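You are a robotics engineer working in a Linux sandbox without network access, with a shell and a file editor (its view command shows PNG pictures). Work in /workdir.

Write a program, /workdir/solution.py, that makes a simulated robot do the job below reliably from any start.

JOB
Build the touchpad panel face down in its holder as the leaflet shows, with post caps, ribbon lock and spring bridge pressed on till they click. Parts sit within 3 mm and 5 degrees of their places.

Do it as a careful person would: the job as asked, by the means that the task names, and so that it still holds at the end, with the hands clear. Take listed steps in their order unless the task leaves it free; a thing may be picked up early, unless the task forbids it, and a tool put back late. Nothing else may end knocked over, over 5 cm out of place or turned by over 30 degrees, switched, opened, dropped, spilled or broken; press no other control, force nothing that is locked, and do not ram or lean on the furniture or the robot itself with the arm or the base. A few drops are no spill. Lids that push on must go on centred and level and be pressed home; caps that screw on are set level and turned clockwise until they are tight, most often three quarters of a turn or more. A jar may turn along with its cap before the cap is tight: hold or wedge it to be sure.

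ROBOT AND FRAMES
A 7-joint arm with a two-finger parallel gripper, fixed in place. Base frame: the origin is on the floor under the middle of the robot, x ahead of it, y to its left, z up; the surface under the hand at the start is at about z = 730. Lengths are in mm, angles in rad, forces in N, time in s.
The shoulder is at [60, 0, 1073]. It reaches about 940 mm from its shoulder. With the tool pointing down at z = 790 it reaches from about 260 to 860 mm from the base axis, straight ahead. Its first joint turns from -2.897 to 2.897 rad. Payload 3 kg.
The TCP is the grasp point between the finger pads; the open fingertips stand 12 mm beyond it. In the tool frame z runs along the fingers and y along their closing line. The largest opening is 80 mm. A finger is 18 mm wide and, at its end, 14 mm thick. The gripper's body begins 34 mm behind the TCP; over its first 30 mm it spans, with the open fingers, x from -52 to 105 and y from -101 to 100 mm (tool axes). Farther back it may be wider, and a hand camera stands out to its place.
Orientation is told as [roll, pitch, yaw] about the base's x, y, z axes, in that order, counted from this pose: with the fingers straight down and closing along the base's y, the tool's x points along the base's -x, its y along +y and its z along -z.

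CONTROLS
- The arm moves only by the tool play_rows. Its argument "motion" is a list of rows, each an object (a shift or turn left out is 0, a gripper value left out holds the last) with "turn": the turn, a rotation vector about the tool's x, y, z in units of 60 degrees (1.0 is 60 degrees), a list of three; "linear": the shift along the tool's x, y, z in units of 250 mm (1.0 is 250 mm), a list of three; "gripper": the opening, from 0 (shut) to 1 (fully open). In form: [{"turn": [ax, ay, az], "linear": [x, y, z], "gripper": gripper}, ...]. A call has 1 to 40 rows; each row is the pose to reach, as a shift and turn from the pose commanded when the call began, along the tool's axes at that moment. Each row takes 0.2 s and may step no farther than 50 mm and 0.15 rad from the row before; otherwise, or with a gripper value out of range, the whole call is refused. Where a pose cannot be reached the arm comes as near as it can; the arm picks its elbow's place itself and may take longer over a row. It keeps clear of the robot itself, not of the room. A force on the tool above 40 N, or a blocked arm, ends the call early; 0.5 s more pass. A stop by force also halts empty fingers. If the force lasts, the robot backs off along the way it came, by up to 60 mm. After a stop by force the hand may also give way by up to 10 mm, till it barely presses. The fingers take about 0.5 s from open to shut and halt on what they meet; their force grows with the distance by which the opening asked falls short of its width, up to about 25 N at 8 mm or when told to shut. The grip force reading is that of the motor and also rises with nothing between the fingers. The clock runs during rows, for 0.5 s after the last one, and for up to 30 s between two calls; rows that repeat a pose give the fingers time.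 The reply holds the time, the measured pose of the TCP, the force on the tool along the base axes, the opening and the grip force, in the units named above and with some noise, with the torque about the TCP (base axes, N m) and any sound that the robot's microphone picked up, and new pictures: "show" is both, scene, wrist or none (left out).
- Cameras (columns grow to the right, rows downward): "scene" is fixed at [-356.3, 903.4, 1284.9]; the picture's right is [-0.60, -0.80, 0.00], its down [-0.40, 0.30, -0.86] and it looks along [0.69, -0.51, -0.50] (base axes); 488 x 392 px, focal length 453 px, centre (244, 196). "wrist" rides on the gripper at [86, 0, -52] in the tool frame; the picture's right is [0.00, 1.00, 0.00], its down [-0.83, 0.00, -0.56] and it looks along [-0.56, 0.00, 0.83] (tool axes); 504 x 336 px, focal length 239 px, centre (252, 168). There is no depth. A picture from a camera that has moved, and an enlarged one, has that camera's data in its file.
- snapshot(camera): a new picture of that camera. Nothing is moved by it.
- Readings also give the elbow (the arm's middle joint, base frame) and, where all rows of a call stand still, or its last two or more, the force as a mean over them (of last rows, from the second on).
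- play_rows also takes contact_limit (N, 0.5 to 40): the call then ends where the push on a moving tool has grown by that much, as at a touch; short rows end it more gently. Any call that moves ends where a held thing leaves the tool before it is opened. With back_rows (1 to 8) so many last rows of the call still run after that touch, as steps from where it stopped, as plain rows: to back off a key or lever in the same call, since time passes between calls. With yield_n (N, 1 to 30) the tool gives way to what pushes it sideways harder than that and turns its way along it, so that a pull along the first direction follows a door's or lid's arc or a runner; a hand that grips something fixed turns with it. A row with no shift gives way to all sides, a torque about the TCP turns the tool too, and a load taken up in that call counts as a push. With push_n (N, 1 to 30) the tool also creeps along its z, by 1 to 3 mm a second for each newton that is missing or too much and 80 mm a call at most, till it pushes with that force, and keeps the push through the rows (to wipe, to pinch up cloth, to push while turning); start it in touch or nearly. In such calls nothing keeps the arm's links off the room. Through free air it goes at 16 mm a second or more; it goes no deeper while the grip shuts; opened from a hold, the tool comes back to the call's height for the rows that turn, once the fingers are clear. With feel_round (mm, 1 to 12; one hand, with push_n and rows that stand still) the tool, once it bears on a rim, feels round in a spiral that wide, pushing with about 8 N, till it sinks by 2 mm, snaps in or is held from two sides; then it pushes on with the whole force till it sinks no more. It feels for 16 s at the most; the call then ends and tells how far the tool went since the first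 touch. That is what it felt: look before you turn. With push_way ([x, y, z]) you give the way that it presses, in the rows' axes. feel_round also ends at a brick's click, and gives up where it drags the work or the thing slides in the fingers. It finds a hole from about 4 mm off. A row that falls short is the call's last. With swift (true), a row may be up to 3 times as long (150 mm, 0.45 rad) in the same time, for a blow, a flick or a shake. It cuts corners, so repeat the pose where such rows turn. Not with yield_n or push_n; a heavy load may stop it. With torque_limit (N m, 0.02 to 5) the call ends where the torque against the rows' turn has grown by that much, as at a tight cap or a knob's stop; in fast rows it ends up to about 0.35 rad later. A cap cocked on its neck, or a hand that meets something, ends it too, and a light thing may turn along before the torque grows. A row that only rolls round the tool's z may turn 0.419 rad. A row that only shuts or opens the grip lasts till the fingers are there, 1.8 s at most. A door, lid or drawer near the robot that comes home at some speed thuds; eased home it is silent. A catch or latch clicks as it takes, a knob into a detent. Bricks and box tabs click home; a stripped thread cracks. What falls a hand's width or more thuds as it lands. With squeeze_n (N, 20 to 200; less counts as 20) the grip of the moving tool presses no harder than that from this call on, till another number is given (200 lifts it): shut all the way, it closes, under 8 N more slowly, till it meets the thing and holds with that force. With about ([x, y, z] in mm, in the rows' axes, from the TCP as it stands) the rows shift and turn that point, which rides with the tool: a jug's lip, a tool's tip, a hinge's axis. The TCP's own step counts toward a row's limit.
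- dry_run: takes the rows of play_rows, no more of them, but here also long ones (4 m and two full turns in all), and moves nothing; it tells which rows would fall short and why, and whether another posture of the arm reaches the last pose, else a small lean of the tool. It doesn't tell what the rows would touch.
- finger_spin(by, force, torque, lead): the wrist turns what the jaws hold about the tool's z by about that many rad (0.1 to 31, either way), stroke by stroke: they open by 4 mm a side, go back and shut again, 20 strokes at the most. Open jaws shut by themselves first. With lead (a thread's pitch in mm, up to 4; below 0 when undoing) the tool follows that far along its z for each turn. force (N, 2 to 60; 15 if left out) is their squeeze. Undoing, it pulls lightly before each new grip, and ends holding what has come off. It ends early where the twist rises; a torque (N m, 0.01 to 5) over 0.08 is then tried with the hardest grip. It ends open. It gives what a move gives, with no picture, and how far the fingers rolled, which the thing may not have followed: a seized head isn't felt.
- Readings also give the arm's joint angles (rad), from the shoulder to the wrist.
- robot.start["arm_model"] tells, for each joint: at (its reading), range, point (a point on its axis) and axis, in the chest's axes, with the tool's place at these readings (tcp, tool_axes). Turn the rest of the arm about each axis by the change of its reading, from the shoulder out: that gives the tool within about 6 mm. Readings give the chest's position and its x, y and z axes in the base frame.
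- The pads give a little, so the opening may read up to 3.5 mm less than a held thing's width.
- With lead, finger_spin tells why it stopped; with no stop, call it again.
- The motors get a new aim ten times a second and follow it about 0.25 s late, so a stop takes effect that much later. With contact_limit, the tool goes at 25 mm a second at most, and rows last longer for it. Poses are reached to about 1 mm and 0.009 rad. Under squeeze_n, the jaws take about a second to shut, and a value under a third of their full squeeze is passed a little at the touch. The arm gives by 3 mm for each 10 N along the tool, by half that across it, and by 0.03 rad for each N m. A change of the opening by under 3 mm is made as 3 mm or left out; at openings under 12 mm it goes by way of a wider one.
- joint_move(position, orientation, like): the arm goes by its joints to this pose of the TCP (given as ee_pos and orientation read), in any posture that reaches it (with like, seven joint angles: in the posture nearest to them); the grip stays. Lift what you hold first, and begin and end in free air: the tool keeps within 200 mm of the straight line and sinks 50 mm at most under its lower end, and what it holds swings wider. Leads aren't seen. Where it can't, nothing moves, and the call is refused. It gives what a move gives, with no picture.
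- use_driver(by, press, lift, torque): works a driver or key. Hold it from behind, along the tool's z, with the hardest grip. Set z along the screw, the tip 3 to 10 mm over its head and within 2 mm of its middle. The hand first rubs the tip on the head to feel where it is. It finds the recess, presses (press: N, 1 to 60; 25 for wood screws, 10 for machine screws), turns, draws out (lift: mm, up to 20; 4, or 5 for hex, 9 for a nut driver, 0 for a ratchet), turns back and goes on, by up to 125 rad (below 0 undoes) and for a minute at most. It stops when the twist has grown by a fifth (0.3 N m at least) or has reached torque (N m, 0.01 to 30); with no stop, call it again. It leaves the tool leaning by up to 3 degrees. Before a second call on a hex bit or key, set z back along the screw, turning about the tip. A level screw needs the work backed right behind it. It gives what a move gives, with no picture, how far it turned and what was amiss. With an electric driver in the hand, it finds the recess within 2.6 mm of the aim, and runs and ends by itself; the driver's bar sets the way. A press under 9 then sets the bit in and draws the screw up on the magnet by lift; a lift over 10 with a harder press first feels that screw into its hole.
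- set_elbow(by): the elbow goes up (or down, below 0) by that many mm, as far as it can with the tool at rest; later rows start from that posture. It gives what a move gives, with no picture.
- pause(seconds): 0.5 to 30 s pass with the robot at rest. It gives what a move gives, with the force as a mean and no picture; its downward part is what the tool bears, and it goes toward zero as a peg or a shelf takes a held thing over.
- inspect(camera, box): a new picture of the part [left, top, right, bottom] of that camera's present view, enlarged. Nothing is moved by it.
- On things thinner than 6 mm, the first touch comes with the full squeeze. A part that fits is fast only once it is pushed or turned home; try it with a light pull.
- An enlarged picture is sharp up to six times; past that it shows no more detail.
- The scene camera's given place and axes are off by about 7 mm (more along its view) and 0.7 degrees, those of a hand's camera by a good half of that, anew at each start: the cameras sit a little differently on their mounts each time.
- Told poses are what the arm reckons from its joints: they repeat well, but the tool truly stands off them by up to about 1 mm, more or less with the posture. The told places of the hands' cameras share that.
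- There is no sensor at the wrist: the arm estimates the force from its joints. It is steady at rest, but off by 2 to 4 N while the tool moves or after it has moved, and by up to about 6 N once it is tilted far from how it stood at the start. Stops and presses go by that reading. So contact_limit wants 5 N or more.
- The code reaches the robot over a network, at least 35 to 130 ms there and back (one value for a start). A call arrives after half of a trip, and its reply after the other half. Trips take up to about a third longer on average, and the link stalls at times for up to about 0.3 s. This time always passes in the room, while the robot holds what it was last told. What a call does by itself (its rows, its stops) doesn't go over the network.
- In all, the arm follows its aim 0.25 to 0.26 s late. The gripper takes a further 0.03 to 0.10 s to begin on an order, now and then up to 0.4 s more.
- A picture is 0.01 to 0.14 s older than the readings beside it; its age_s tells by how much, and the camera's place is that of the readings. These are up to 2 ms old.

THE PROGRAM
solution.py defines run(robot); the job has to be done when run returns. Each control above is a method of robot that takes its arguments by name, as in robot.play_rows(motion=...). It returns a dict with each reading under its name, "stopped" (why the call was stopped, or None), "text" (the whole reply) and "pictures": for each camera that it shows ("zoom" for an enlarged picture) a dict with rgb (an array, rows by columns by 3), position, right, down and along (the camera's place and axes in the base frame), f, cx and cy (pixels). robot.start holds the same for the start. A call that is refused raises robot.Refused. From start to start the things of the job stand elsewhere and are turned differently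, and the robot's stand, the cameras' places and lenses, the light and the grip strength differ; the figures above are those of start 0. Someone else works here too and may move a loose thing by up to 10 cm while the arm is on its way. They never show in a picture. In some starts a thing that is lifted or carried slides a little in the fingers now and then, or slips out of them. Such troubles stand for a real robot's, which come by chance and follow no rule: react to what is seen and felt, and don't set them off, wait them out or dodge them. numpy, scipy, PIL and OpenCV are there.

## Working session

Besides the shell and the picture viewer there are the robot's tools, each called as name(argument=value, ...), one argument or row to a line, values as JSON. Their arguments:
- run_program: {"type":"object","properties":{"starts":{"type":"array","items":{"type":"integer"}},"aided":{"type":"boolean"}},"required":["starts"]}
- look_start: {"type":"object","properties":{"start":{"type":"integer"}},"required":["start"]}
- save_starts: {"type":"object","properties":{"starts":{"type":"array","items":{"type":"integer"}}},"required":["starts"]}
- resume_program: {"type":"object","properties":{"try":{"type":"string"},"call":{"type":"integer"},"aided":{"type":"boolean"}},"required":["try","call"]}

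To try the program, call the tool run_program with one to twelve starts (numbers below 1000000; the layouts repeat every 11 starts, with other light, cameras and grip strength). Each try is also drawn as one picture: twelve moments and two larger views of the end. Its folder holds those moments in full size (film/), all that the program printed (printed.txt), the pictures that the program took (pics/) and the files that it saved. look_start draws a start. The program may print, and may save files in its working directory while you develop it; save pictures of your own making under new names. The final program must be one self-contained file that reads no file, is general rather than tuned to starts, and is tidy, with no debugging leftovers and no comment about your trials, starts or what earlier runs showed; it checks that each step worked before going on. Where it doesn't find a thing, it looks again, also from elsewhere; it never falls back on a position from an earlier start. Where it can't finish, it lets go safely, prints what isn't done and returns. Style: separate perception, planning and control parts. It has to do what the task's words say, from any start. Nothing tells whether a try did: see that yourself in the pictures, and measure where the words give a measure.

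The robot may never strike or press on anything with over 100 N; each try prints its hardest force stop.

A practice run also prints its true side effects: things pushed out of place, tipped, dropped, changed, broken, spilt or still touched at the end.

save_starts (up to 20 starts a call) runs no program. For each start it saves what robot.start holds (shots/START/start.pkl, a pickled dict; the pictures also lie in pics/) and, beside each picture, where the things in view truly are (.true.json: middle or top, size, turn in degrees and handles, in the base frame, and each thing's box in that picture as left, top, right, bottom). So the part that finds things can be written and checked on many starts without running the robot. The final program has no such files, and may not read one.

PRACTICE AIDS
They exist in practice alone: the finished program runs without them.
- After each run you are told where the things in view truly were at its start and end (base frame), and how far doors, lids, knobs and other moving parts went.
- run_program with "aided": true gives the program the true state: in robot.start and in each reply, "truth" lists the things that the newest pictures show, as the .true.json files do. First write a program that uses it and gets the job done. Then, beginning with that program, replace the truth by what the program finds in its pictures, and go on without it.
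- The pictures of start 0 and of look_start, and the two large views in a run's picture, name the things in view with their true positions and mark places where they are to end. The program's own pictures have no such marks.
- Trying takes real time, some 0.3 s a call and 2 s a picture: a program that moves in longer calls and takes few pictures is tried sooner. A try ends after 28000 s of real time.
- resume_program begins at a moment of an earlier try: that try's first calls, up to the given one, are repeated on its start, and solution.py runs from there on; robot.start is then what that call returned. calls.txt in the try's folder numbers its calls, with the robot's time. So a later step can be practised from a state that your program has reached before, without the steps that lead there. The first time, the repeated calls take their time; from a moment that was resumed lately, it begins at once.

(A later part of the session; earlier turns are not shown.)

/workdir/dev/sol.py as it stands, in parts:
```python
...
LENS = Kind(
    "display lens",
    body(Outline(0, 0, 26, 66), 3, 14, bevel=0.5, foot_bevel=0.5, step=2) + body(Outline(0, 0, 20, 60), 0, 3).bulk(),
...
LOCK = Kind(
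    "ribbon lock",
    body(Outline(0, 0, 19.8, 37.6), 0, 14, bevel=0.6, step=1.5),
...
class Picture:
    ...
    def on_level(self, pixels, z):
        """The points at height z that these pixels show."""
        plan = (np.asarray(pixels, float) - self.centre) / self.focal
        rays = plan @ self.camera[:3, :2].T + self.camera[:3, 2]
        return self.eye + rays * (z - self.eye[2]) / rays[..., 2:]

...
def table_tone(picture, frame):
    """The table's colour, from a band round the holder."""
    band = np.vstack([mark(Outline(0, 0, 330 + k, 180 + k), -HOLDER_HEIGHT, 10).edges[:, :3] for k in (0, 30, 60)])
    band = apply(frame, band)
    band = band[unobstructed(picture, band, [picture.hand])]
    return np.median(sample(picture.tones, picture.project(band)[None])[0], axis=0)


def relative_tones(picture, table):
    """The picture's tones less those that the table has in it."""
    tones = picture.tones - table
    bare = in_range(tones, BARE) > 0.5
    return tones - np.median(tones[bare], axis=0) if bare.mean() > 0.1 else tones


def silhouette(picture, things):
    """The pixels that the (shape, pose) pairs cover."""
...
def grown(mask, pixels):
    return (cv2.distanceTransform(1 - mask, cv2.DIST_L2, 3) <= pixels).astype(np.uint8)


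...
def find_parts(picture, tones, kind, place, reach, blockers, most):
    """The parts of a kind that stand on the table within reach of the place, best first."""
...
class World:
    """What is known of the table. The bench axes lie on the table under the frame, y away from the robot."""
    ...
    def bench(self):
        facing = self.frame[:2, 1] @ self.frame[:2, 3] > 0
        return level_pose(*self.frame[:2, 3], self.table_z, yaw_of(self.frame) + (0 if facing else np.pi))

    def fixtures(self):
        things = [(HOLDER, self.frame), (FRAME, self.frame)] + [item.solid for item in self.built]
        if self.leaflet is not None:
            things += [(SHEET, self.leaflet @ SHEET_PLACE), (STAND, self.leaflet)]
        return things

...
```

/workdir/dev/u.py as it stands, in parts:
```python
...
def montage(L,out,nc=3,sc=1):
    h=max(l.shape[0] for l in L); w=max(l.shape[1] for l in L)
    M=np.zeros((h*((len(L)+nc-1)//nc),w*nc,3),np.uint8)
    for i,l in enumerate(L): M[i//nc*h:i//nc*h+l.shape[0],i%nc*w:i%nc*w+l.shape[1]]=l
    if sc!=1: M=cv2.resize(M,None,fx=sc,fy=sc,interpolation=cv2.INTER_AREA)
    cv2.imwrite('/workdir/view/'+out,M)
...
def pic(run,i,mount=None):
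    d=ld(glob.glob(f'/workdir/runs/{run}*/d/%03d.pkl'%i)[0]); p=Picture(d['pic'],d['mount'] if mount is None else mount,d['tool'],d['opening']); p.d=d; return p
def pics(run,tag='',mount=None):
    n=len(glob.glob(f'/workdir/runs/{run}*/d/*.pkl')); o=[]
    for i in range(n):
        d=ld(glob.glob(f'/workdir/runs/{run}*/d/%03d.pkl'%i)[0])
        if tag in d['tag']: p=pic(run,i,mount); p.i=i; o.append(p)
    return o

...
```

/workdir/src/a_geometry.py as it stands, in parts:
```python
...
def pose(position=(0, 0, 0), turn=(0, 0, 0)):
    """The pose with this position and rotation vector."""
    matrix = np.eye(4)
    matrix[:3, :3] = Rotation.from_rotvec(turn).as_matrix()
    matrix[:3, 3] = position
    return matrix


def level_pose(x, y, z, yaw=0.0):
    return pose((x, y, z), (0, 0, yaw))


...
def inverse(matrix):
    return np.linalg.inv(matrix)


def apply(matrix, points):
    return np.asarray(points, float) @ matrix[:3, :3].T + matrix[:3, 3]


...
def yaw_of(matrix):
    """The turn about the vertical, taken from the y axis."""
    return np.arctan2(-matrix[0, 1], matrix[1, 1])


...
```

```bash
cd /workdir && grep -v "^  pic\|^swing\|^again\|^fetch\|^examined\|^take\|^hover" runs/015_start22/log.txt | cut -c1-125 | tail -n +78 | sed 's/stopped in row.*//' | tail -48
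cat > dev/h13.py <<'E'
from u import *
P=pics('015','survey'); F=level_pose(420.1,434.1,736.8,-.78); W=World(F,table_tone(pic('015',1),F)); W.leaflet=W.bench@level_pose(74.3,202.5,0,-.088)
L=[]
for p in P:
    tn=relative_tones(p,W.table); im=p.rgb[:,:,::-1].copy()
    for kind in (LENS,LOCK):
        for it in find_parts(p,tn,kind,level_pose(*p.on_level(p.centre,W.table_z),yaw_of(p.tool)),400,W.fixtures()+[p.hand],2):
            if it.merit>.15: print(p.i,kind.name,apply(inverse(W.bench),it.pose[:3,3]).round(),round(it.merit,2),it.dbg); m=silhouette(p,[it.solid]); im[grown(m,1)>m]=(255,0,255)
    m=silhouette(p,W.fixtures()+[p.hand]); im[grown(m,1)>m]=(0,255,0); L.append(im)
montage(L,'t.png',nc=3)
E
python3 dev/h13.py
```

```text
feel 304.3 [-2.1 1.4 1.5|0.002 -0.004 0.002] F [2.4, 0.3, 1.6] 12.9 
push 307.2 [-0.5 0.9 -0.1|0.003 -0.011 0.000] F [-1.2, -7.9, 25.8] 12.9  heard: snap
placed [0.0 0.8 -0.6|0.002 0.004 0.000] 0.8 59 T(0.6 1.2 -0.4 yaw 0 tilt 0)
STEP post cap (49, -43, 27.6) 312.2
held [-0.6 -0.1 1.1|0.000 0.010 -0.000] 1.0 42 T(-1.2 0.1 -0.2 yaw 0 tilt 0)
held [-1.1 -0.0 1.4|0.000 0.006 -0.000] 0.98 42 T(-0.6 -0.4 0.7 yaw 0 tilt 1)
local frame [0.3 -0.4 0.0|-0.000 -0.000 -0.000] 0.46 76
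lower 330.0 [-0.1 0.4 0.8|-0.001 0.001 -0.000] F [0.7, -0.7, 0.8] 12.6 
push 332.1 [0.1 0.9 -1.1|0.002 -0.003 -0.000] F [-5.8, -8.3, 26.5] 12.4  heard: snap
placed [-0.5 0.5 -1.3|-0.005 0.003 0.000] 0.69 59 T(-0.7 1.0 -0.4 yaw 0 tilt 0)
STEP post cap (49, 43, 27.6) 337.2
held [-1.0 -0.1 1.7|0.000 0.003 -0.000] 0.98 43 T(-1.5 0.3 0.9 yaw 0 tilt 0)
held [-0.0 -0.0 1.1|0.000 0.016 -0.000] 0.81 43 T(-1.0 0.3 1.0 yaw 0 tilt 0)
local frame [-0.5 0.0 -0.0|-0.000 -0.000 0.001] 0.63 35
lower 352.7 [0.5 -0.4 7.5|0.002 -0.003 -0.002] F [2.0, 0.6, 1.3] 12.9 
feel 357.1 [-1.6 0.8 1.9|-0.002 -0.007 -0.002] F [1.9, -0.5, 3.7] 12.9 
push 360.0 [-0.6 0.5 -0.9|-0.002 -0.012 -0.002] F [-5.7, -8.6, 27.7] 12.9  heard: snap
placed [0.0 -1.1 -1.0|-0.000 0.007 0.000] 0.79 61 T(0.8 -0.2 -0.4 yaw 0 tilt 0)
STEP ribbon lock (26, 0, 27) 365.7
held [-0.9 0.1 1.0|0.002 0.017 -0.005] 1.0 55 T(-1.0 0.3 0.7 yaw -0 tilt 0)
held [-1.0 0.0 1.0|0.002 0.014 -0.003] 1.0 54 T(-1.7 0.4 0.7 yaw -0 tilt 0)
local frame [0.7 -0.3 -0.0|-0.000 0.000 -0.000] 0.8 25
lower 380.8 [-0.4 -0.4 3.6|-0.003 0.001 0.005] F [2.5, -0.9, 1.3] 19.3 
feel 390.4 [-1.4 3.0 1.0|-0.010 -0.001 0.009] F [2.2, 0.6, 2.0] 19.3 
push 393.4 [-1.5 1.4 -0.6|-0.016 -0.001 0.009] F [-2.9, -2.1, 26.6] 19.3  heard: snap
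placed [-1.2 1.4 -0.3|0.000 -0.001 0.011] 0.99 80 T(0.4 -1.8 -0.8 yaw 1 tilt 0)
STEP door button (99, 0, 0) 398.8
held [-0.8 0.0 0.7|0.002 0.021 0.000] 0.87 102 T(0.1 0.2 0.9 yaw 0 tilt 0)
held [0.1 0.0 0.6|0.000 0.005 -0.002] 0.74 106 T(0.2 -0.5 0.8 yaw 0 tilt 0)
local frame [0.6 -1.6 -0.0|-0.000 0.000 -0.000] 0.81 101
lower 414.9 [-0.2 -0.7 -0.1|-0.013 -0.001 -0.001] F [1.6, -0.1, 1.8] 27.1 
placed [-0.1 -0.7 -0.3|-0.002 -0.002 -0.004] 0.67 196 T(1.2 0.1 -0.7 yaw -0 tilt 0)
STEP button spring (99, 0, 15) 418.8
coil 0.257
held [-0.5 -0.1 0.8|-0.001 -0.022 0.000] 0.7 69 T(-1.1 -0.1 0.8 yaw 0 tilt 0)
held [-0.4 -0.0 0.6|-0.001 -0.011 -0.000] 0.71 69 T(-1.0 0.7 0.4 yaw 0 tilt 0)
local frame [0.5 0.0 0.0|-0.000 -0.000 0.001] 0.94 18
lower 433.3 [0.3 0.3 -0.5|-0.000 0.000 -0.000] F [0.7, 0.0, 1.5] 12.8 
placed [-0.7 -0.4 -0.5|0.000 -0.000 -0.000] 0.74 80 T(1.5 0.6 -0.8 yaw 0 tilt 0)
STEP spring bridge (99, 0, 16) 437.2
held [-0.3 0.0 3.0|0.000 -0.013 -0.003] 0.66 130 T(1.3 0.2 0.7 yaw -0 tilt 0)
held [-0.7 -0.0 2.6|-0.000 -0.002 -0.004] 0.67 128 T(0.5 -0.0 0.5 yaw -0 tilt 0)
local frame [0.5 -0.7 -0.0|-0.000 -0.000 0.005] 0.91 68
lower 453.3 [-0.1 0.1 6.2|-0.003 -0.000 0.002] F [1.8, -1.2, 1.0] 21.4 
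feel 455.7 [-0.4 -0.6 -1.2|0.004 -0.002 0.000] F [1.6, -1.4, 3.0] 21.4 
push 458.6 [-0.4 -2.0 -2.6|-0.002 -0.000 0.002] F [-4.0, -4.4, 24.9] 21.4  heard: snap
placed [-0.1 -0.8 -2.0|0.005 -0.001 -0.001] 0.81 151 T(0.3 0.0 -0.8 yaw -1 tilt 0)
END 465.6
7 display lens [558. -75.   0.] 0.17 [0.47 0.79 0.47 0.81 1.   0.76]
9 display lens [-238.  -16.    0.] 0.52 [0.62 0.75 0.97 1.   1.   0.56]
9 display lens [ 114. -266.    0.] 0.29 [0.65 1.   0.52 0.71 1.   0.9 ]
9 ribbon lock [ -29. -175.    0.] 0.33 [0.44 0.67 0.93 1.   1.   0.74]
10 display lens [-239.  -15.    0.] 0.48 [0.56 0.81 0.96 1.   1.   0.62]
10 display lens [-254. -115.    0.] 0.34 [0.68 0.97 0.51 1.   1.   0.69]
10 ribbon lock [-508. -105.    0.] 0.3 [0.52 0.45 0.87 1.   1.   0.54]
10 ribbon lock [-552. -105.    0.] 0.28 [0.46 0.42 0.93 1.   1.   0.52]
11 display lens [-239.  -11.    0.] 0.54 [0.68 0.91 0.84 1.   1.   0.85]
11 display lens [-273.  -87.    0.] 0.29 [0.58 0.98 0.51 1.   1.   0.94]
11 ribbon lock [-550.  -99.    0.] 0.35 [0.63 0.43 0.84 1.   1.   0.74]
11 ribbon lock [-506.  -99.    0.] 0.25 [0.43 0.49 0.84 1.   1.   0.76]
```

View /workdir/view/t.png

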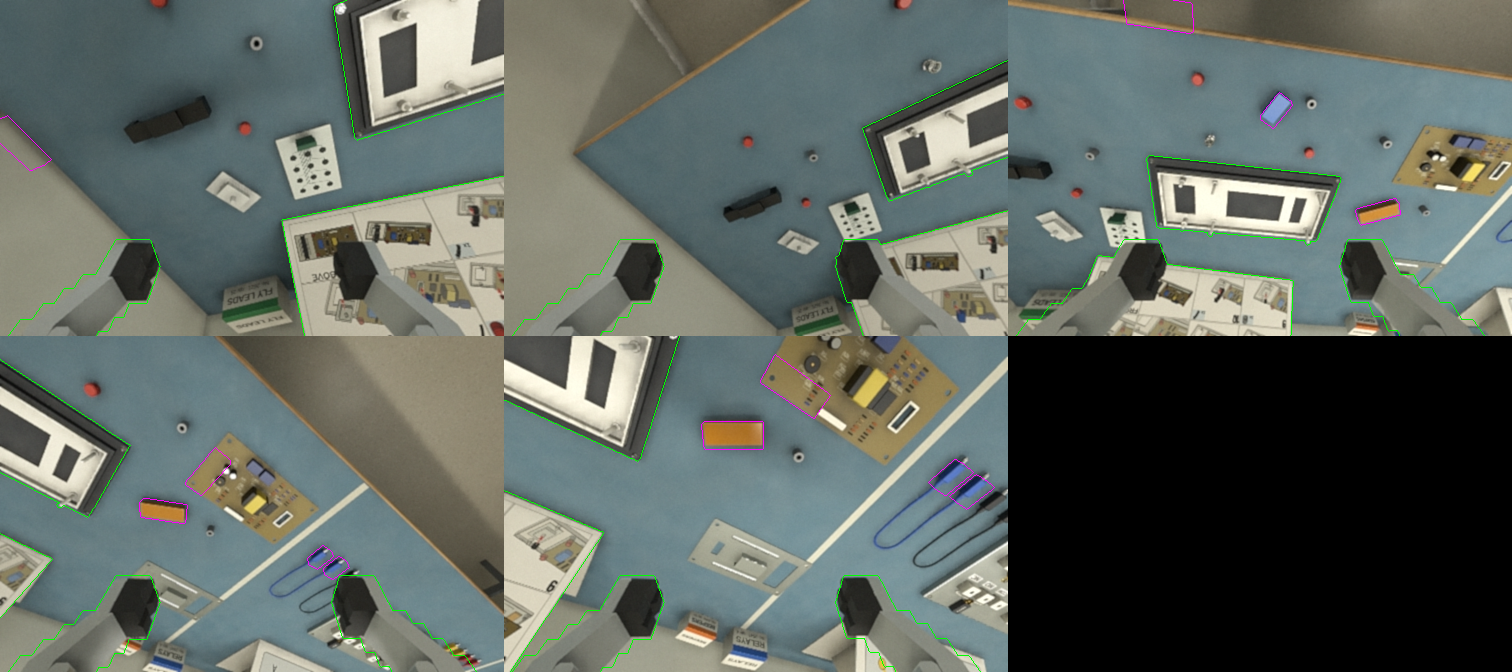

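```bash
cd /workdir && ls && wc -l src/*.py dev/*.py && cat dev/build.sh && cat src/a_geometry.py src/b_shapes.py
```

```text
__pycache__
dev
pics
runs
shots
solution.py
src
start0
view
    89 src/a_geometry.py
   141 src/b_shapes.py
   164 src/c_parts.py
   253 src/d_vision.py
   284 src/e_finder.py
   217 src/f_planning.py
    90 src/g_control.py
   345 src/h_task.py
    20 dev/collect1.py
    17 dev/f1.py
    28 dev/f2.py
    78 dev/f3.py
    15 dev/f4.py
    12 dev/f5.py
    29 dev/g1.py
    13 dev/g2.py
     3 dev/g3.py
    21 dev/g4.py
     7 dev/h1.py
     8 dev/h10.py
    22 dev/h11.py
    25 dev/h12.py
    10 dev/h13.py
     7 dev/h2.py
    16 dev/h3.py
    16 dev/h4.py
    17 dev/h5.py
    20 dev/h6.py
    14 dev/h7.py
     5 dev/h8.py
    28 dev/h9.py
    14 dev/leaf.py
    49 dev/lib0.py
    11 dev/m.py
    77 dev/meas.py
    14 dev/mont.py
     9 dev/s1.py
    28 dev/s2.py
  1583 dev/sol.py
  1631 dev/sol_015.py
    65 dev/u.py
    17 dev/x_exp.py
    48 dev/x_log.py
    78 dev/x_proto.py
     2 dev/x_truth.py
  5640 total
#!/bin/bash
# usage: build.sh [extra files appended]  -> solution.py ; always refreshes dev/sol.py (no extras)
cd /workdir
cat src/*.py > dev/sol.py
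cat src/*.py "$@" > solution.py
python3 -m py_compile solution.py
"""Assembles the touchpad panel in its holder, in the order of the leaflet.

Lengths are in mm, angles in rad and forces in N. Poses are 4 x 4 matrices in
the base frame unless their name says otherwise.
"""
import re
from collections import Counter
from dataclasses import dataclass, field
from functools import cached_property, lru_cache
from itertools import product

import cv2
import numpy as np
from scipy.optimize import least_squares
from scipy.spatial.transform import Rotation


class Failure(Exception):
    """A step could not be done."""


# ---------------------------------------------------------------------------
# Geometry
# ---------------------------------------------------------------------------

FINGERS_DOWN = np.diag([-1.0, 1.0, -1.0, 1.0])


def pose(position=(0, 0, 0), turn=(0, 0, 0)):
    """The pose with this position and rotation vector."""
    matrix = np.eye(4)
    matrix[:3, :3] = Rotation.from_rotvec(turn).as_matrix()
    matrix[:3, 3] = position
    return matrix


def level_pose(x, y, z, yaw=0.0):
    return pose((x, y, z), (0, 0, yaw))


def tool_pose(position, yaw, lean=0.0):
    """Fingers down, turned by yaw, their tips leaning toward the yaw's direction."""
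    return pose(position, (0, 0, yaw)) @ pose(turn=(0, -lean, 0)) @ FINGERS_DOWN


def inverse(matrix):
    return np.linalg.inv(matrix)


def apply(matrix, points):
    return np.asarray(points, float) @ matrix[:3, :3].T + matrix[:3, 3]


def shifted(matrix, by):
    return pose(by) @ matrix


def turn_of(matrix):
    return Rotation.from_matrix(matrix[:3, :3]).as_rotvec()


def yaw_of(matrix):
    """The turn about the vertical, taken from the y axis."""
    return np.arctan2(-matrix[0, 1], matrix[1, 1])


def tilt_of(matrix):
    return np.arccos(np.clip(matrix[2, 2], -1, 1))


def wrap(angle, low=-np.pi):
    return (angle - low) % (2 * np.pi) + low


def norm(vector, axis=None):
    return np.linalg.norm(vector, axis=axis)


def gap(a, b):
    """The level distance between two poses."""
    return norm(a[:2, 3] - b[:2, 3])


def blend(a, b, share):
    """The pose that lies this share of the straight way from a to b."""
    result = a @ pose(turn=share * turn_of(inverse(a) @ b))
    result[:3, 3] = a[:3, 3] + share * (b[:3, 3] - a[:3, 3])
    return result


# ---------------------------------------------------------------------------
# Shapes: the edges and solids of things, with z up from their foot
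# ---------------------------------------------------------------------------

UP = np.array([0.0, 0.0, 1.0])


@dataclass
class Outline:
    """A level rectangle, or a circle where only one size is given."""
    x: float
    y: float
    length: float
    width: float = None

    def corners(self, z, inset=0.0):
        if self.width is None:
            angles = np.linspace(0, 2 * np.pi, 32, endpoint=False)
            plan = (self.length / 2 - inset) * np.c_[np.cos(angles), np.sin(angles)]
        else:
            half = np.array([self.length, self.width]) / 2 - inset
            plan = half * [[-1, -1], [1, -1], [1, 1], [-1, 1]]
        return np.c_[plan + [self.x, self.y], np.full(len(plan), z)]

    def border(self, z, step, inset=0.0):
        """Points all round, at most about a step apart."""
        corners = self.corners(z, inset)
        if self.width is None:
            return corners[::2 if self.length < 40 else 1]
        return np.vstack([np.linspace(a, b, int(norm(b - a) / step) + 1, endpoint=False)
                          for a, b in zip(corners, np.roll(corners, -1, 0))])


@dataclass
class Shape:
    """An edge row holds a point, its tangent, the normals of the two faces that
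    meet there and whether it shows also when both of them are in view. A solid
    row holds the lowest and the highest corner and whether it is round."""
    edges: np.ndarray = field(default_factory=lambda: np.zeros((0, 13)))
    solids: np.ndarray = field(default_factory=lambda: np.zeros((0, 7)))

    def __add__(self, other):
        return Shape(np.vstack([self.edges, other.edges]), np.vstack([self.solids, other.solids]))

    def moved(self, x=0.0, y=0.0, z=0.0):
        return Shape(self.edges + np.r_[x, y, z, np.zeros(10)], self.solids + [x, y, z, x, y, z, 0])

    def bulk(self):
        """The solids alone: they hide other edges but show none of their own."""
        return Shape(solids=self.solids)

    @cached_property
    def rims(self):
        """For each solid, points along the rims of its bottom and its top."""
        return [np.vstack([outline.border(z, 20) for z in (low, high)]) for outline, low, high in self.prisms()]

    @cached_property
    def skin(self):
        """Points all over the faces of the solids."""
        points = []
        for outline, low, high in self.prisms():
            points += [outline.border(z, 8) for z in np.linspace(low, high, int((high - low) / 12) + 2)]
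            points += [outline.border(z, 8, inset) for z in (low, high)
                       for inset in np.arange(7, min(outline.length, outline.width or np.inf) / 2, 8)]
        return np.vstack(points)

    def prisms(self):
        for low, high, is_round in zip(self.solids[:, :3], self.solids[:, 3:6], self.solids[:, 6]):
            yield Outline(*(low + high)[:2] / 2, *(high - low)[:1 if is_round else 2]), low[2], high[2]


def distance(points, shape, place, most=60.0):
    """How near the points come to the shape's solids: below 0 inside them, and no more than most."""
    points = apply(inverse(place), points)
    low, high = shape.solids[:, :3], shape.solids[:, 3:6]
    points = points[np.all((points > low.min(0) - most) & (points < high.max(0) + most), axis=1)]
    offsets = np.abs(points[:, None] - (low + high) / 2)
    is_round = shape.solids[:, 6] > 0
    offsets[:, is_round, 0] = norm(offsets[:, is_round, :2], 2)
    offsets[:, is_round, 1] = 0
    excess = offsets - (high - low) / 2
    return np.min(norm(np.maximum(excess, 0), 2) + np.minimum(excess.max(2), 0), initial=most)


def unit(vectors):
    return vectors / np.linalg.norm(vectors, axis=-1, keepdims=True)


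def line(start, end, face_a, face_b, marked, step):
    count = int(np.clip(round(norm(end - start) / step), 1, 70))
    shares = (np.arange(count)[:, None] + 1.0) / (count + 1)
    rest = np.r_[unit(end - start), face_a, face_b, marked]
    return np.c_[start + shares * (end - start), np.tile(rest, (count, 1))]


def loft(outline, profile, marked=(), hollow=False, step=3.0):
    """The edges of a body with a profile of (inset, z) pairs. The rings whose
    numbers are marked show as creases too."""
    rings = [outline.corners(z, inset) for inset, z in profile]
    outward = np.cross(unit(np.roll(rings[0], -1, 0) - rings[0]), UP) * (-1 if hollow else 1)
    faces = [np.tile(-UP, (len(outward), 1))]
    for (inset_a, z_a), (inset_b, z_b) in zip(profile, profile[1:]):
        faces.append(unit(outward * (z_b - z_a) + UP * (inset_b - inset_a) * (-1 if hollow else 1)))
    faces.append(np.tile(UP, (len(outward), 1)))
    rows = []
    for k, ring in enumerate(rings):
        for i, corner in enumerate(ring):
            rows.append(line(corner, ring[(i + 1) % len(ring)], faces[k][i], faces[k + 1][i], k in marked, step))
            if k and not hollow and corner[2] - rings[k - 1][i, 2] > 4:
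                rows.append(line(rings[k - 1][i], corner, faces[k][i - 1], faces[k][i], False, min(step, 2)))
    return Shape(edges=np.vstack(rows))


def body(outline, low, high, bevel=0.0, foot_bevel=0.0, crease=False, step=3.0):
    profile = [(0, low + foot_bevel), (0, high - bevel)]
    if foot_bevel:
        profile.insert(0, (foot_bevel, low))
    if bevel:
        profile.append((bevel, high))
    shape = loft(outline, profile, [len(profile) - 1] if crease else [], step=step)
    shape.solids = np.r_[outline.corners(low).min(0), outline.corners(high).max(0), outline.width is None][None]
    return shape


def hole(outline, low, high, step=3.0):
    return loft(outline, [(0, low), (0, high)], hollow=True, step=step)


def mark(outline, z, step=3.0):
    """A change of colour on a level face."""
    ring = outline.corners(z)
    return Shape(edges=np.vstack([line(a, b, UP, UP, True, step) for a, b in zip(ring, np.roll(ring, -1, 0))]))


def thinned(shape, keep_every):
    return Shape(shape.edges[::keep_every], shape.solids)


def together(shapes):
    return sum(shapes, Shape())
```

```bash
cd /workdir && cat src/c_parts.py src/d_vision.py
```

```text
# ---------------------------------------------------------------------------
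# The kit: what its parts look like, where they are gripped and where they go
# ---------------------------------------------------------------------------

HOLDER_HEIGHT = 6.0
POSTS = [(x, y) for x in (-121, 49) for y in (-43, 43)]
CORNER_HOLES = [Outline(x, y, 6) for x in (-85, 85) for y in (-43, 43)]

WINDOWS = together(hole(Outline(*window), 0, 3) for window in ((-96, 0, 21, 61), (-20, 0, 97, 61), (99, 0, 36, 66)))
RIM = together(body(Outline(*wall), 0, 12).bulk() for wall in (
    (0, -56.75, 270, 2.5), (0, 56.75, 270, 2.5), (-133.75, 0, 2.5, 116), (133.75, 0, 2.5, 116)))


def post(x, y, low, high):
    outline = Outline(x, y, 5)
    return thinned(loft(outline, [(0, low), (0, high - 2.5), (1, high)]), 2) + body(outline, low, high).bulk()


FRAME = (WINDOWS + RIM + mark(Outline(0, 0, 270, 116), 12, step=4)
         + together(post(x, y, 5, 34) for x, y in POSTS)
         + together(post(99, y, 14, 25) + body(Outline(99, y, 10), 3, 14).bulk() for y in (-46, 46)))
HOLDER = (body(Outline(0, 0, 302, 150), -HOLDER_HEIGHT, 0) + body(Outline(0, 0, 284, 130), 0, 6)).bulk()

# The leaflet's sheet, in axes at the middle of its foot, and the room that it takes with its stand.
LEAFLET_WIDTH, LEAFLET_LENGTH, LEAFLET_LEAN = 420.0, 297.0, np.radians(30)
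SHEET_PLACE = pose((0, 0, 4), (np.pi / 2 - LEAFLET_LEAN, 0, 0))
SHEET = body(Outline(0, LEAFLET_LENGTH / 2, LEAFLET_WIDTH, LEAFLET_LENGTH), -4, 0, step=6)
STAND = together(body(Outline(0, (y + 190) / 2, 350, 190 - y), 0, 1.6 * y).bulk() for y in range(10, 150, 20))

# Colours, as ranges of warmth, greenness and lightness against the table top.
BARE = ((-0.12, 0.10), (-0.07, 0.07), (-0.8, 0.35))
WHITE = ((0.15, 0.55), (-0.12, 0.06), (0.12, 9))
METAL = ((0.15, 0.55), (-0.12, 0.06), (-0.4, 9))
GREY = ((0.08, 0.55), (-0.12, 0.05), (-0.9, 0.40))
BLACK = ((0.10, 0.65), (-0.15, 0.12), (-9, -0.40))
AMBER = ((0.30, 9), (-0.10, 0.5), (-0.6, 9))
OCHRE = ((0.50, 1.3), (0.00, 0.25), (-0.6, 9))
RED = ((0.45, 9), (-9, -0.16), (-1.2, 0.5))
BLUE = ((-9, -0.18), (-0.3, 0.03), (-1.0, 0.5))
GREEN = ((-0.4, 0.6), (0.10, 9), (-9, 0.2))


@dataclass
class Grip:
    """The block that a part is held by. The fingers close over its width, at this turn from the
    part's x axis and at x on it, with their tips at this height."""
    width: float
    length: float
    tips: float
    turn: float = 0.0
    x: float = 0.0


@dataclass(eq=False)
class Kind:
    """A kind of part.

    turns: in how many ways it fits its seat, 0 for a round one.
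    entry: the height over its seat at which it first meets its guides.
    tell: a patch (outline, height, colour) that only one of its two ends has.
    """
    name: str
    shape: Shape
    colour: tuple
    turns: int
    grip: Grip
    entry: float
    clicks: bool = False
    tell: tuple = None

    @property
    def height(self):
        return self.shape.solids[:, 5].max()

    @property
    def size(self):
        return 2 * np.abs(self.shape.solids[:, :6].reshape(-1, 3)[:, :2]).max(0)


TOUCHPAD = Kind(
    "touchpad",
    body(Outline(0, 0, 106, 70), 3, 5) + body(Outline(0, 0, 96, 60), 0, 3).bulk()
    + body(Outline(46, 0, 4, 22), 5, 17).bulk() + thinned(body(Outline(46, 0, 7, 26), 17, 31, bevel=1.0), 2)
    + together(thinned(mark(Outline(x, y, 9), 5), 5) for x in (-40, -20, 0, 20) for y in (-20, 0, 20)),
    WHITE, turns=1, grip=Grip(7, 26, 16, x=46), entry=3, tell=(Outline(46, 0, 4, 20), 25, GREEN))
LENS = Kind(
    "display lens",
    body(Outline(0, 0, 26, 66), 3, 14, bevel=0.5, foot_bevel=0.5, step=2) + body(Outline(0, 0, 20, 60), 0, 3).bulk(),
    AMBER, turns=2, grip=Grip(26, 66, 6.5), entry=3)
PLATE = Kind(
    "backing plate",
    body(Outline(0, 0, 186, 104), 0, 2) + hole(Outline(-60, 0, 30, 70), 0, 2) + hole(Outline(62, 0, 12, 30), 0, 2)
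    + body(Outline(0, 0, 47, 27), 2, 13).bulk() + together(thinned(hole(h, 0, 2), 3) for h in CORNER_HOLES),
    METAL, turns=1, grip=Grip(27, 47, 4, turn=np.pi / 2), entry=27, tell=(Outline(-60, 0, 22, 56), 1, BARE))
SPACER = Kind(
    "grey spacer",
    body(Outline(0, 0, 12), 0, 16, bevel=0.5, foot_bevel=0.5, crease=True) + mark(Outline(0, 0, 7), 16),
    GREY, turns=0, grip=Grip(12, 12, 7), entry=25)
BOARD = Kind(
    "circuit board",
    body(Outline(0, 0, 186, 104), 0, 1.6) + body(Outline(62, 0, 15, 32), 1.6, 5.5, crease=True)
    + body(Outline(0, 0, 32, 30), 1.6, 23) + body(Outline(0, 0, 18, 31), 1.6, 24.4).bulk()
    + together(thinned(hole(h, 0, 1.6), 3) for h in CORNER_HOLES),
    OCHRE, turns=1, grip=Grip(32, 31, 10), entry=9, tell=(Outline(62, 0, 12, 29), 5.5, WHITE))
CAP = Kind(
    "post cap",
    body(Outline(0, 0, 14), 0, 12, bevel=1.5, foot_bevel=0.5, crease=True),
    RED, turns=0, grip=Grip(14, 14, 2.5), entry=6.4, clicks=True)
LOCK = Kind(
    "ribbon lock",
    body(Outline(0, 0, 19.8, 37.6), 0, 14, bevel=0.6, step=1.5),
    BLUE, turns=2, grip=Grip(20, 38, 5), entry=4, clicks=True)
BUTTON = Kind(
    "door button",
    body(Outline(0, 0, 41.8, 71.8), 3, 5, step=2) + body(Outline(0, 0, 35, 65), 0, 3).bulk()
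    + body(Outline(0, 0, 27.8, 41.8), 5, 14) + thinned(body(Outline(0, 0, 8), 14, 25, bevel=1.0), 2),
    WHITE, turns=2, grip=Grip(28, 42, 6.5), entry=3)
SPRING = Kind(
    "button spring",
    body(Outline(0, 0, 12.6), 0, 16, crease=True) + mark(Outline(0, 0, 10.2), 16),
    GREY, turns=0, grip=Grip(13, 13, 4), entry=10)
BRIDGE = Kind(
    "spring bridge",
    body(Outline(0, 0, 22, 104), 16, 20, bevel=0.5) + body(Outline(0, 0, 22, 40), 20, 26, bevel=0.5)
    + together(body(Outline(0, y, 22, 12), 0, 16) for y in (-46, 46)),
    BLACK, turns=2, grip=Grip(22, 104, 13), entry=9, clicks=True)

# The leaflet's steps: each part with its seat in the frame's axes.
STEPS = ([(TOUCHPAD, (-20, 0, 0.7)), (LENS, (-96, 0, 0)), (PLATE, (-36, 0, 7))]
         + [(SPACER, (x, y, 9)) for x, y in POSTS]
         + [(BOARD, (-36, 0, 25))]
         + [(CAP, (x, y, 27.6)) for x, y in POSTS]
         + [(LOCK, (26, 0, 27)), (BUTTON, (99, 0, 0)), (SPRING, (99, 0, 15)), (BRIDGE, (99, 0, 16))])


@lru_cache
def fingers(opening):
    """The two fingers in the tool's frame."""
    shape = Shape()
    for side in (-1, 1):
        shape += body(Outline(0, side * (opening / 2 + 7), 18, 14), -5.2, 11).bulk()
        for back in range(0, 30, 5):
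            middle = side * (opening / 2 + 12.8 + 0.7 * back)
            shape += body(Outline(0, middle, 19, 11), -10.2 - back, -5.2 - back).bulk()
    return shape


def hand_body(mount):
    """The gripper's body with the camera, and the wrist, in the tool's frame."""
    x, y, z = mount[:3, 3]
    return together(body(outline, low, high).bulk() for outline, low, high in (
        (Outline(0, 0, 46, 206), -105, -33), (Outline(-41, 0, 24, 36), -90, -44), (Outline(50, 0, 56, 20), -95, -60),
        (Outline(x, y, 42, 34), z - 30, z + 12), (Outline(0, 0, 106), -250, -105), (Outline(0, -62, 70, 70), -148, -105)))


def finger_marks(opening):
    """The outlines of the finger pads that the wrist camera sees."""
    rows = []
    for side in (-1, 1):
        for start, end in (((9, 9.2, -4.5), (9, 9.2, 9)), ((9, 1.5, 10.2), (9, 12, 10.2)), ((-8.5, 1.5, -5), (-8.5, 6, -5))):
            start, end = ((np.array(point) + [0, opening / 2, 0]) * [1, side, 1] for point in (start, end))
            rows.append(line(start, end, -UP, -UP, True, 1.0))
    return Shape(edges=np.vstack(rows))

# ---------------------------------------------------------------------------
# Perception: pictures, and fitting a shape's edges to them
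# ---------------------------------------------------------------------------

def told_camera(raw):
    camera = pose(raw["position"])
    camera[:3, :3] = Rotation.from_matrix(np.c_[raw["right"], raw["down"], raw["along"]]).as_matrix()
    return camera


class Picture:
    """A picture from the wrist. The mount is the camera's pose in the tool's frame."""

    def __init__(self, raw, mount, tool, opening):
        self.rgb = np.asarray(raw["rgb"])
        self.focal = raw["f"]
        self.centre = np.array([raw["cx"], raw["cy"]], float)
        self.tool, self.opening = tool, opening
        self.camera = tool @ mount
        self.smooth = cv2.GaussianBlur(self.rgb.astype(np.float32), (0, 0), 0.8)

    @property
    def eye(self):
        return self.camera[:3, 3]

    @property
    def hand(self):
        return fingers(self.opening), self.tool

    def depth(self, points):
        return (points - self.eye) @ self.camera[:3, 2]

    def project(self, points):
        local = (np.asarray(points, float) - self.eye) @ self.camera[:3, :3]
        return self.centre + self.focal * local[..., :2] / np.maximum(local[..., 2:], 1e-3)

    def on_level(self, pixels, z):
        """The points at height z that these pixels show."""
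        plan = (np.asarray(pixels, float) - self.centre) / self.focal
        rays = plan @ self.camera[:3, :2].T + self.camera[:3, 2]
        return self.eye + rays * (z - self.eye[2]) / rays[..., 2:]

    def holds(self, pixels, margin=0.0):
        return np.all((pixels > margin) & (pixels < np.array(self.rgb.shape[1::-1]) - margin), axis=-1)

    def flow(self, points, ways):
        """Pixels moved by each point for a unit step along its way."""
        return (self.project(points + 0.01 * ways) - self.project(points)) / 0.01

    @cached_property
    def tones(self):
        """Warmth, greenness and lightness. Differences in them do not depend on the light."""
        red, green, blue = np.moveaxis(np.log(self.smooth + 10), 2, 0)
        return np.dstack([red - blue, green - (red + blue) / 2, (red + green + blue) / 3])

    @cached_property
    def slopes(self):
        """The products xx, xy and yy of the colour's slopes, relative to the brightness."""
        level = cv2.blur(self.smooth.mean(2), (5, 5))[..., None] + 25
        across = cv2.Sobel(self.smooth, -1, 1, 0, scale=0.125) / level
        along = cv2.Sobel(self.smooth, -1, 0, 1, scale=0.125) / level
        return np.dstack([(across * across).sum(2), (across * along).sum(2), (along * along).sum(2)])


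def sample(image, pixels):
    """The image's values at a two-dimensional array of pixels."""
    return cv2.remap(image, (pixels - 0.5).astype(np.float32), None, cv2.INTER_LINEAR,
                     borderMode=cv2.BORDER_REPLICATE)


def hidden(eye, points, solids, margin):
    """Which points the solids hide. A margin below 0 means the points' own solids."""
    low, high = solids[:, None, :3] - margin, solids[:, None, 3:6] + margin
    rays = points - eye + 1e-9
    near, far = np.sort([(low - eye) / rays, (high - eye) / rays], axis=0)
    offset = eye[:2] - (low + high)[..., :2] / 2
    radius = (high - low)[..., 0] / 2
    square = (rays[:, :2] ** 2).sum(1)
    middle = -(offset * rays[:, :2]).sum(2) / square
    spread = np.sqrt(np.maximum(middle ** 2 - ((offset ** 2).sum(2) - radius ** 2) / square, 0))
    is_round = solids[:, 6:] > 0
    enter = np.maximum(near.max(2), np.where(is_round, middle - spread, 0))
    leave = np.minimum(far.min(2), np.where(is_round, middle + spread, 1))
    blocks = (enter < leave) & (enter < 1)
    if margin < 0:
        blocks &= ~np.all((points > low + 2 * margin) & (points < high - 2 * margin), axis=2)
    return blocks.any(0)


def unobstructed(picture, points, blockers, margin=0.7):
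    """Which points are in the picture and not hidden by the (shape, pose) pairs."""
    clear = picture.holds(picture.project(points), 3) & (picture.depth(points) > 20)
    for shape, place in blockers:
        back = inverse(place)
        clear[clear] = ~hidden(apply(back, picture.eye), apply(back, points[clear]), shape.solids, margin)
    return clear


def visible_edges(picture, shape, place, blockers, most=360):
    """Points and tangents, in the shape's frame, of the edges that should show."""
    edges = shape.edges
    eye = apply(inverse(place), picture.eye)
    front_a, front_b = (((eye - edges[:, :3]) * edges[:, k:k + 3]).sum(1) > 0 for k in (6, 9))
    edges = edges[(front_a ^ front_b) | (front_a & (edges[:, 12] > 0))]
    edges = edges[unobstructed(picture, apply(place, edges[:, :3]), blockers)]
    edges = edges[~hidden(eye, edges[:, :3], shape.solids, -0.2)]
    edges = edges[::len(edges) // most + 1]
    return edges[:, :3], edges[:, 3:6]


def edge_frames(picture, place, points, tangents):
    """The edge points in the base frame, their pixels and their normals in the picture."""
    points = apply(place, points)
    along = unit(picture.flow(points, tangents @ place[:3, :3].T) + 1e-9)
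    return points, picture.project(points), along[:, ::-1] * [1, -1]


def twist_flow(picture, points, pivot):
    """Pixels moved by each point for a unit shift along, and turn about, the pivot's axes."""
    axes = pivot[:3, :3].T
    ways = [np.broadcast_to(axis, points.shape) for axis in axes]
    ways += [np.cross(axis, points - pivot[:3, 3]) for axis in axes]
    return np.stack([picture.flow(points, way) for way in ways], axis=2)


def edge_evidence(picture, pixels, normals):
    """From 0 to 1: how clearly an edge with each normal passes through each pixel."""
    xx, xy, yy = np.moveaxis(sample(picture.slopes, pixels), -1, 0)
    across = xx * normals[:, 0] ** 2 + 2 * xy * normals[:, 0] * normals[:, 1] + yy * normals[:, 1] ** 2
    strength = np.maximum(np.sqrt(np.abs(across)) - np.sqrt(np.abs(xx + yy - across)), 0)
    return strength / (strength + 0.06)


def best_twist(picture, pixels, normals, flow, spread):
    """Tries a grid of twists along the three loosest ways."""
    reach = np.sqrt((flow ** 2).sum(1).mean(0)) * spread * 2
    ways = [k for k in np.argsort(-reach)[:3] if reach[k] > 1.5]
    if not ways:
        return np.zeros(6)
    ticks = [np.linspace(-2, 2, 2 * int(min(np.ceil(reach[k] / 1.3), 9)) + 1) for k in ways]
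    grid = np.stack(np.meshgrid(*ticks), axis=-1).reshape(-1, len(ways))
    twists = np.zeros((len(grid), 6))
    twists[:, ways] = grid * spread[ways]
    some = slice(None, None, len(pixels) // 120 + 1)
    moved = pixels[some] + np.einsum("nij,kj->kni", flow[some], twists)
    scores = edge_evidence(picture, moved, normals[some]).mean(1) - 0.004 * (grid ** 2).sum(1)
    return twists[np.argmax(scores)]


def edge_offsets(picture, pixels, normals, radius):
    """How far along each normal the nearest clear edge lies, and whether there is one."""
    ticks = np.arange(-radius - 1, radius + 1.1, 0.5)
    across = pixels[:, None] + normals[:, None] * ticks[:, None]
    along = (normals[:, ::-1] * [1, -1])[:, None]
    profile = sum(sample(picture.smooth, across + k * along) for k in (-1, 0, 1)) / 3
    slope = norm(profile[:, 2:] - profile[:, :-2], axis=2)
    before, here, after, ticks = slope[:, :-2], slope[:, 1:-1], slope[:, 2:], ticks[2:-2]
    merit = here * ((here >= before) & (here > after)) * np.exp(-0.5 * (ticks / radius) ** 2)
    pick = np.arange(len(pixels)), merit.argmax(1)
    bend = np.minimum(before[pick] - 2 * here[pick] + after[pick], -1e-6)
    offsets = ticks[pick[1]] + np.clip(0.25 * (before[pick] - after[pick]) / bend, -0.5, 0.5)
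    return offsets, merit[pick] > 0.03 * (profile.mean((1, 2)) + 40)


@dataclass
class Sighting:
    """A fitted pose. Support is the share of the expected edges that were found there."""
    pose: np.ndarray
    support: float = 0.0
    count: int = 0
    information: np.ndarray = None


def fit(picture, shape, guess, spread, blockers=(), pivot=None):
    """Moves the shape from the guess onto the picture's edges. The spread tells how far
    off the guess may be, along and about the axes of the pivot (default: its own)."""
    pivot = guess if pivot is None else pivot
    spread = np.asarray(spread, float)
    held = inverse(pivot) @ guess
    twist = np.zeros(6)
    for stage, radius in enumerate((None, 4, 3, 2, 2, 1.5)):
        moved = pivot @ pose(twist[:3], twist[3:])
        if stage in (0, 1, 4):
            edges = visible_edges(picture, shape, moved @ held, blockers)
            if len(edges[0]) < 12:
                return Sighting(guess)
        points, pixels, normals = edge_frames(picture, moved @ held, *edges)
        flow = twist_flow(picture, points, moved)
        if radius is None:
            twist = best_twist(picture, pixels, normals, flow, spread)
            continue
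        offsets, found = edge_offsets(picture, pixels, normals, radius)
        rows = np.einsum("ni,nij->nj", normals, flow)
        noise = np.hypot(0.25, 0.1 * picture.focal / picture.depth(points))
        step = np.zeros(6)
        for _ in range(4):
            misses = offsets - rows @ step
            weights = found / (1 + (misses / np.maximum(radius / 4, noise)) ** 2) ** 2
            weights = weights / noise ** 2 * min(1, 30 / len(rows))
            information = rows.T @ (rows * weights[:, None])
            step = np.linalg.solve(information + np.diag(spread ** -2),
                                   rows.T @ (weights * offsets) - twist / spread ** 2)
        twist = twist + step
    support = np.mean(found & (np.abs(offsets - rows @ step) < 0.6 + 1.5 * noise))
    return Sighting(pivot @ pose(twist[:3], twist[3:]) @ held, support, len(rows), information)


LOOSE = np.array([3, 3, 3, 0.01, 0.01, 0.015])
ON_LEVEL = np.array([2, 2, 0.2, 0.002, 0.002, 0.03])


def twist_of(matrix):
    return np.r_[matrix[:3, 3], turn_of(matrix)]


def whitener(sighting, shift_error, turn_error):
    """Scales a twist from the sighting by how unlikely it is, given some error of the arm."""
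    error = np.diag([shift_error ** 2] * 3 + [turn_error ** 2] * 3)
    weight = sighting.information @ inverse(np.eye(6) + error @ sighting.information)
    return np.linalg.cholesky((weight + weight.T) / 2 + 1e-6 * np.eye(6)).T


def calibrate(frame_views, finger_views, told_mount, frame):
    """The camera's true mount and the frame's pose, from pictures of the frame and of the fingers."""
    def unpack(values):
        return told_mount @ pose(values[:3], values[3:6]), level_pose(*values[6:])

    def misses(values):
        mount, frame = unpack(values)
        return np.concatenate([values[:6] / LOOSE] + [
            scale @ twist_of(inverse(tool @ mount @ in_camera) @ (frame if of_frame else tool))
            for tool, in_camera, of_frame, scale in terms])

    unknowns = np.r_[np.zeros(6), frame[:3, 3], yaw_of(frame)]
    for _ in range(3):
        mount, frame = unpack(unknowns)
        terms = []
        for picture in frame_views + finger_views:
            picture.camera = picture.tool @ mount
        for picture in frame_views:
            seen = fit(picture, FRAME, frame, LOOSE, [picture.hand])
            if seen.support > 0.5:
                terms.append((picture.tool, inverse(picture.camera) @ seen.pose, True, whitener(seen, 0.3, 0.001)))
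        for picture in finger_views:
            seen = fit(picture, finger_marks(picture.opening), picture.tool, 0.7 * LOOSE)
            if seen.support > 0.5:
                terms.append((picture.tool, inverse(picture.camera) @ seen.pose, False, whitener(seen, 0.2, 0.003)))
        unknowns = least_squares(misses, unknowns, loss="soft_l1", x_scale="jac").x
    mount, frame = unpack(unknowns)
    for picture in frame_views + finger_views:
        picture.camera = picture.tool @ mount
    return mount, frame
```

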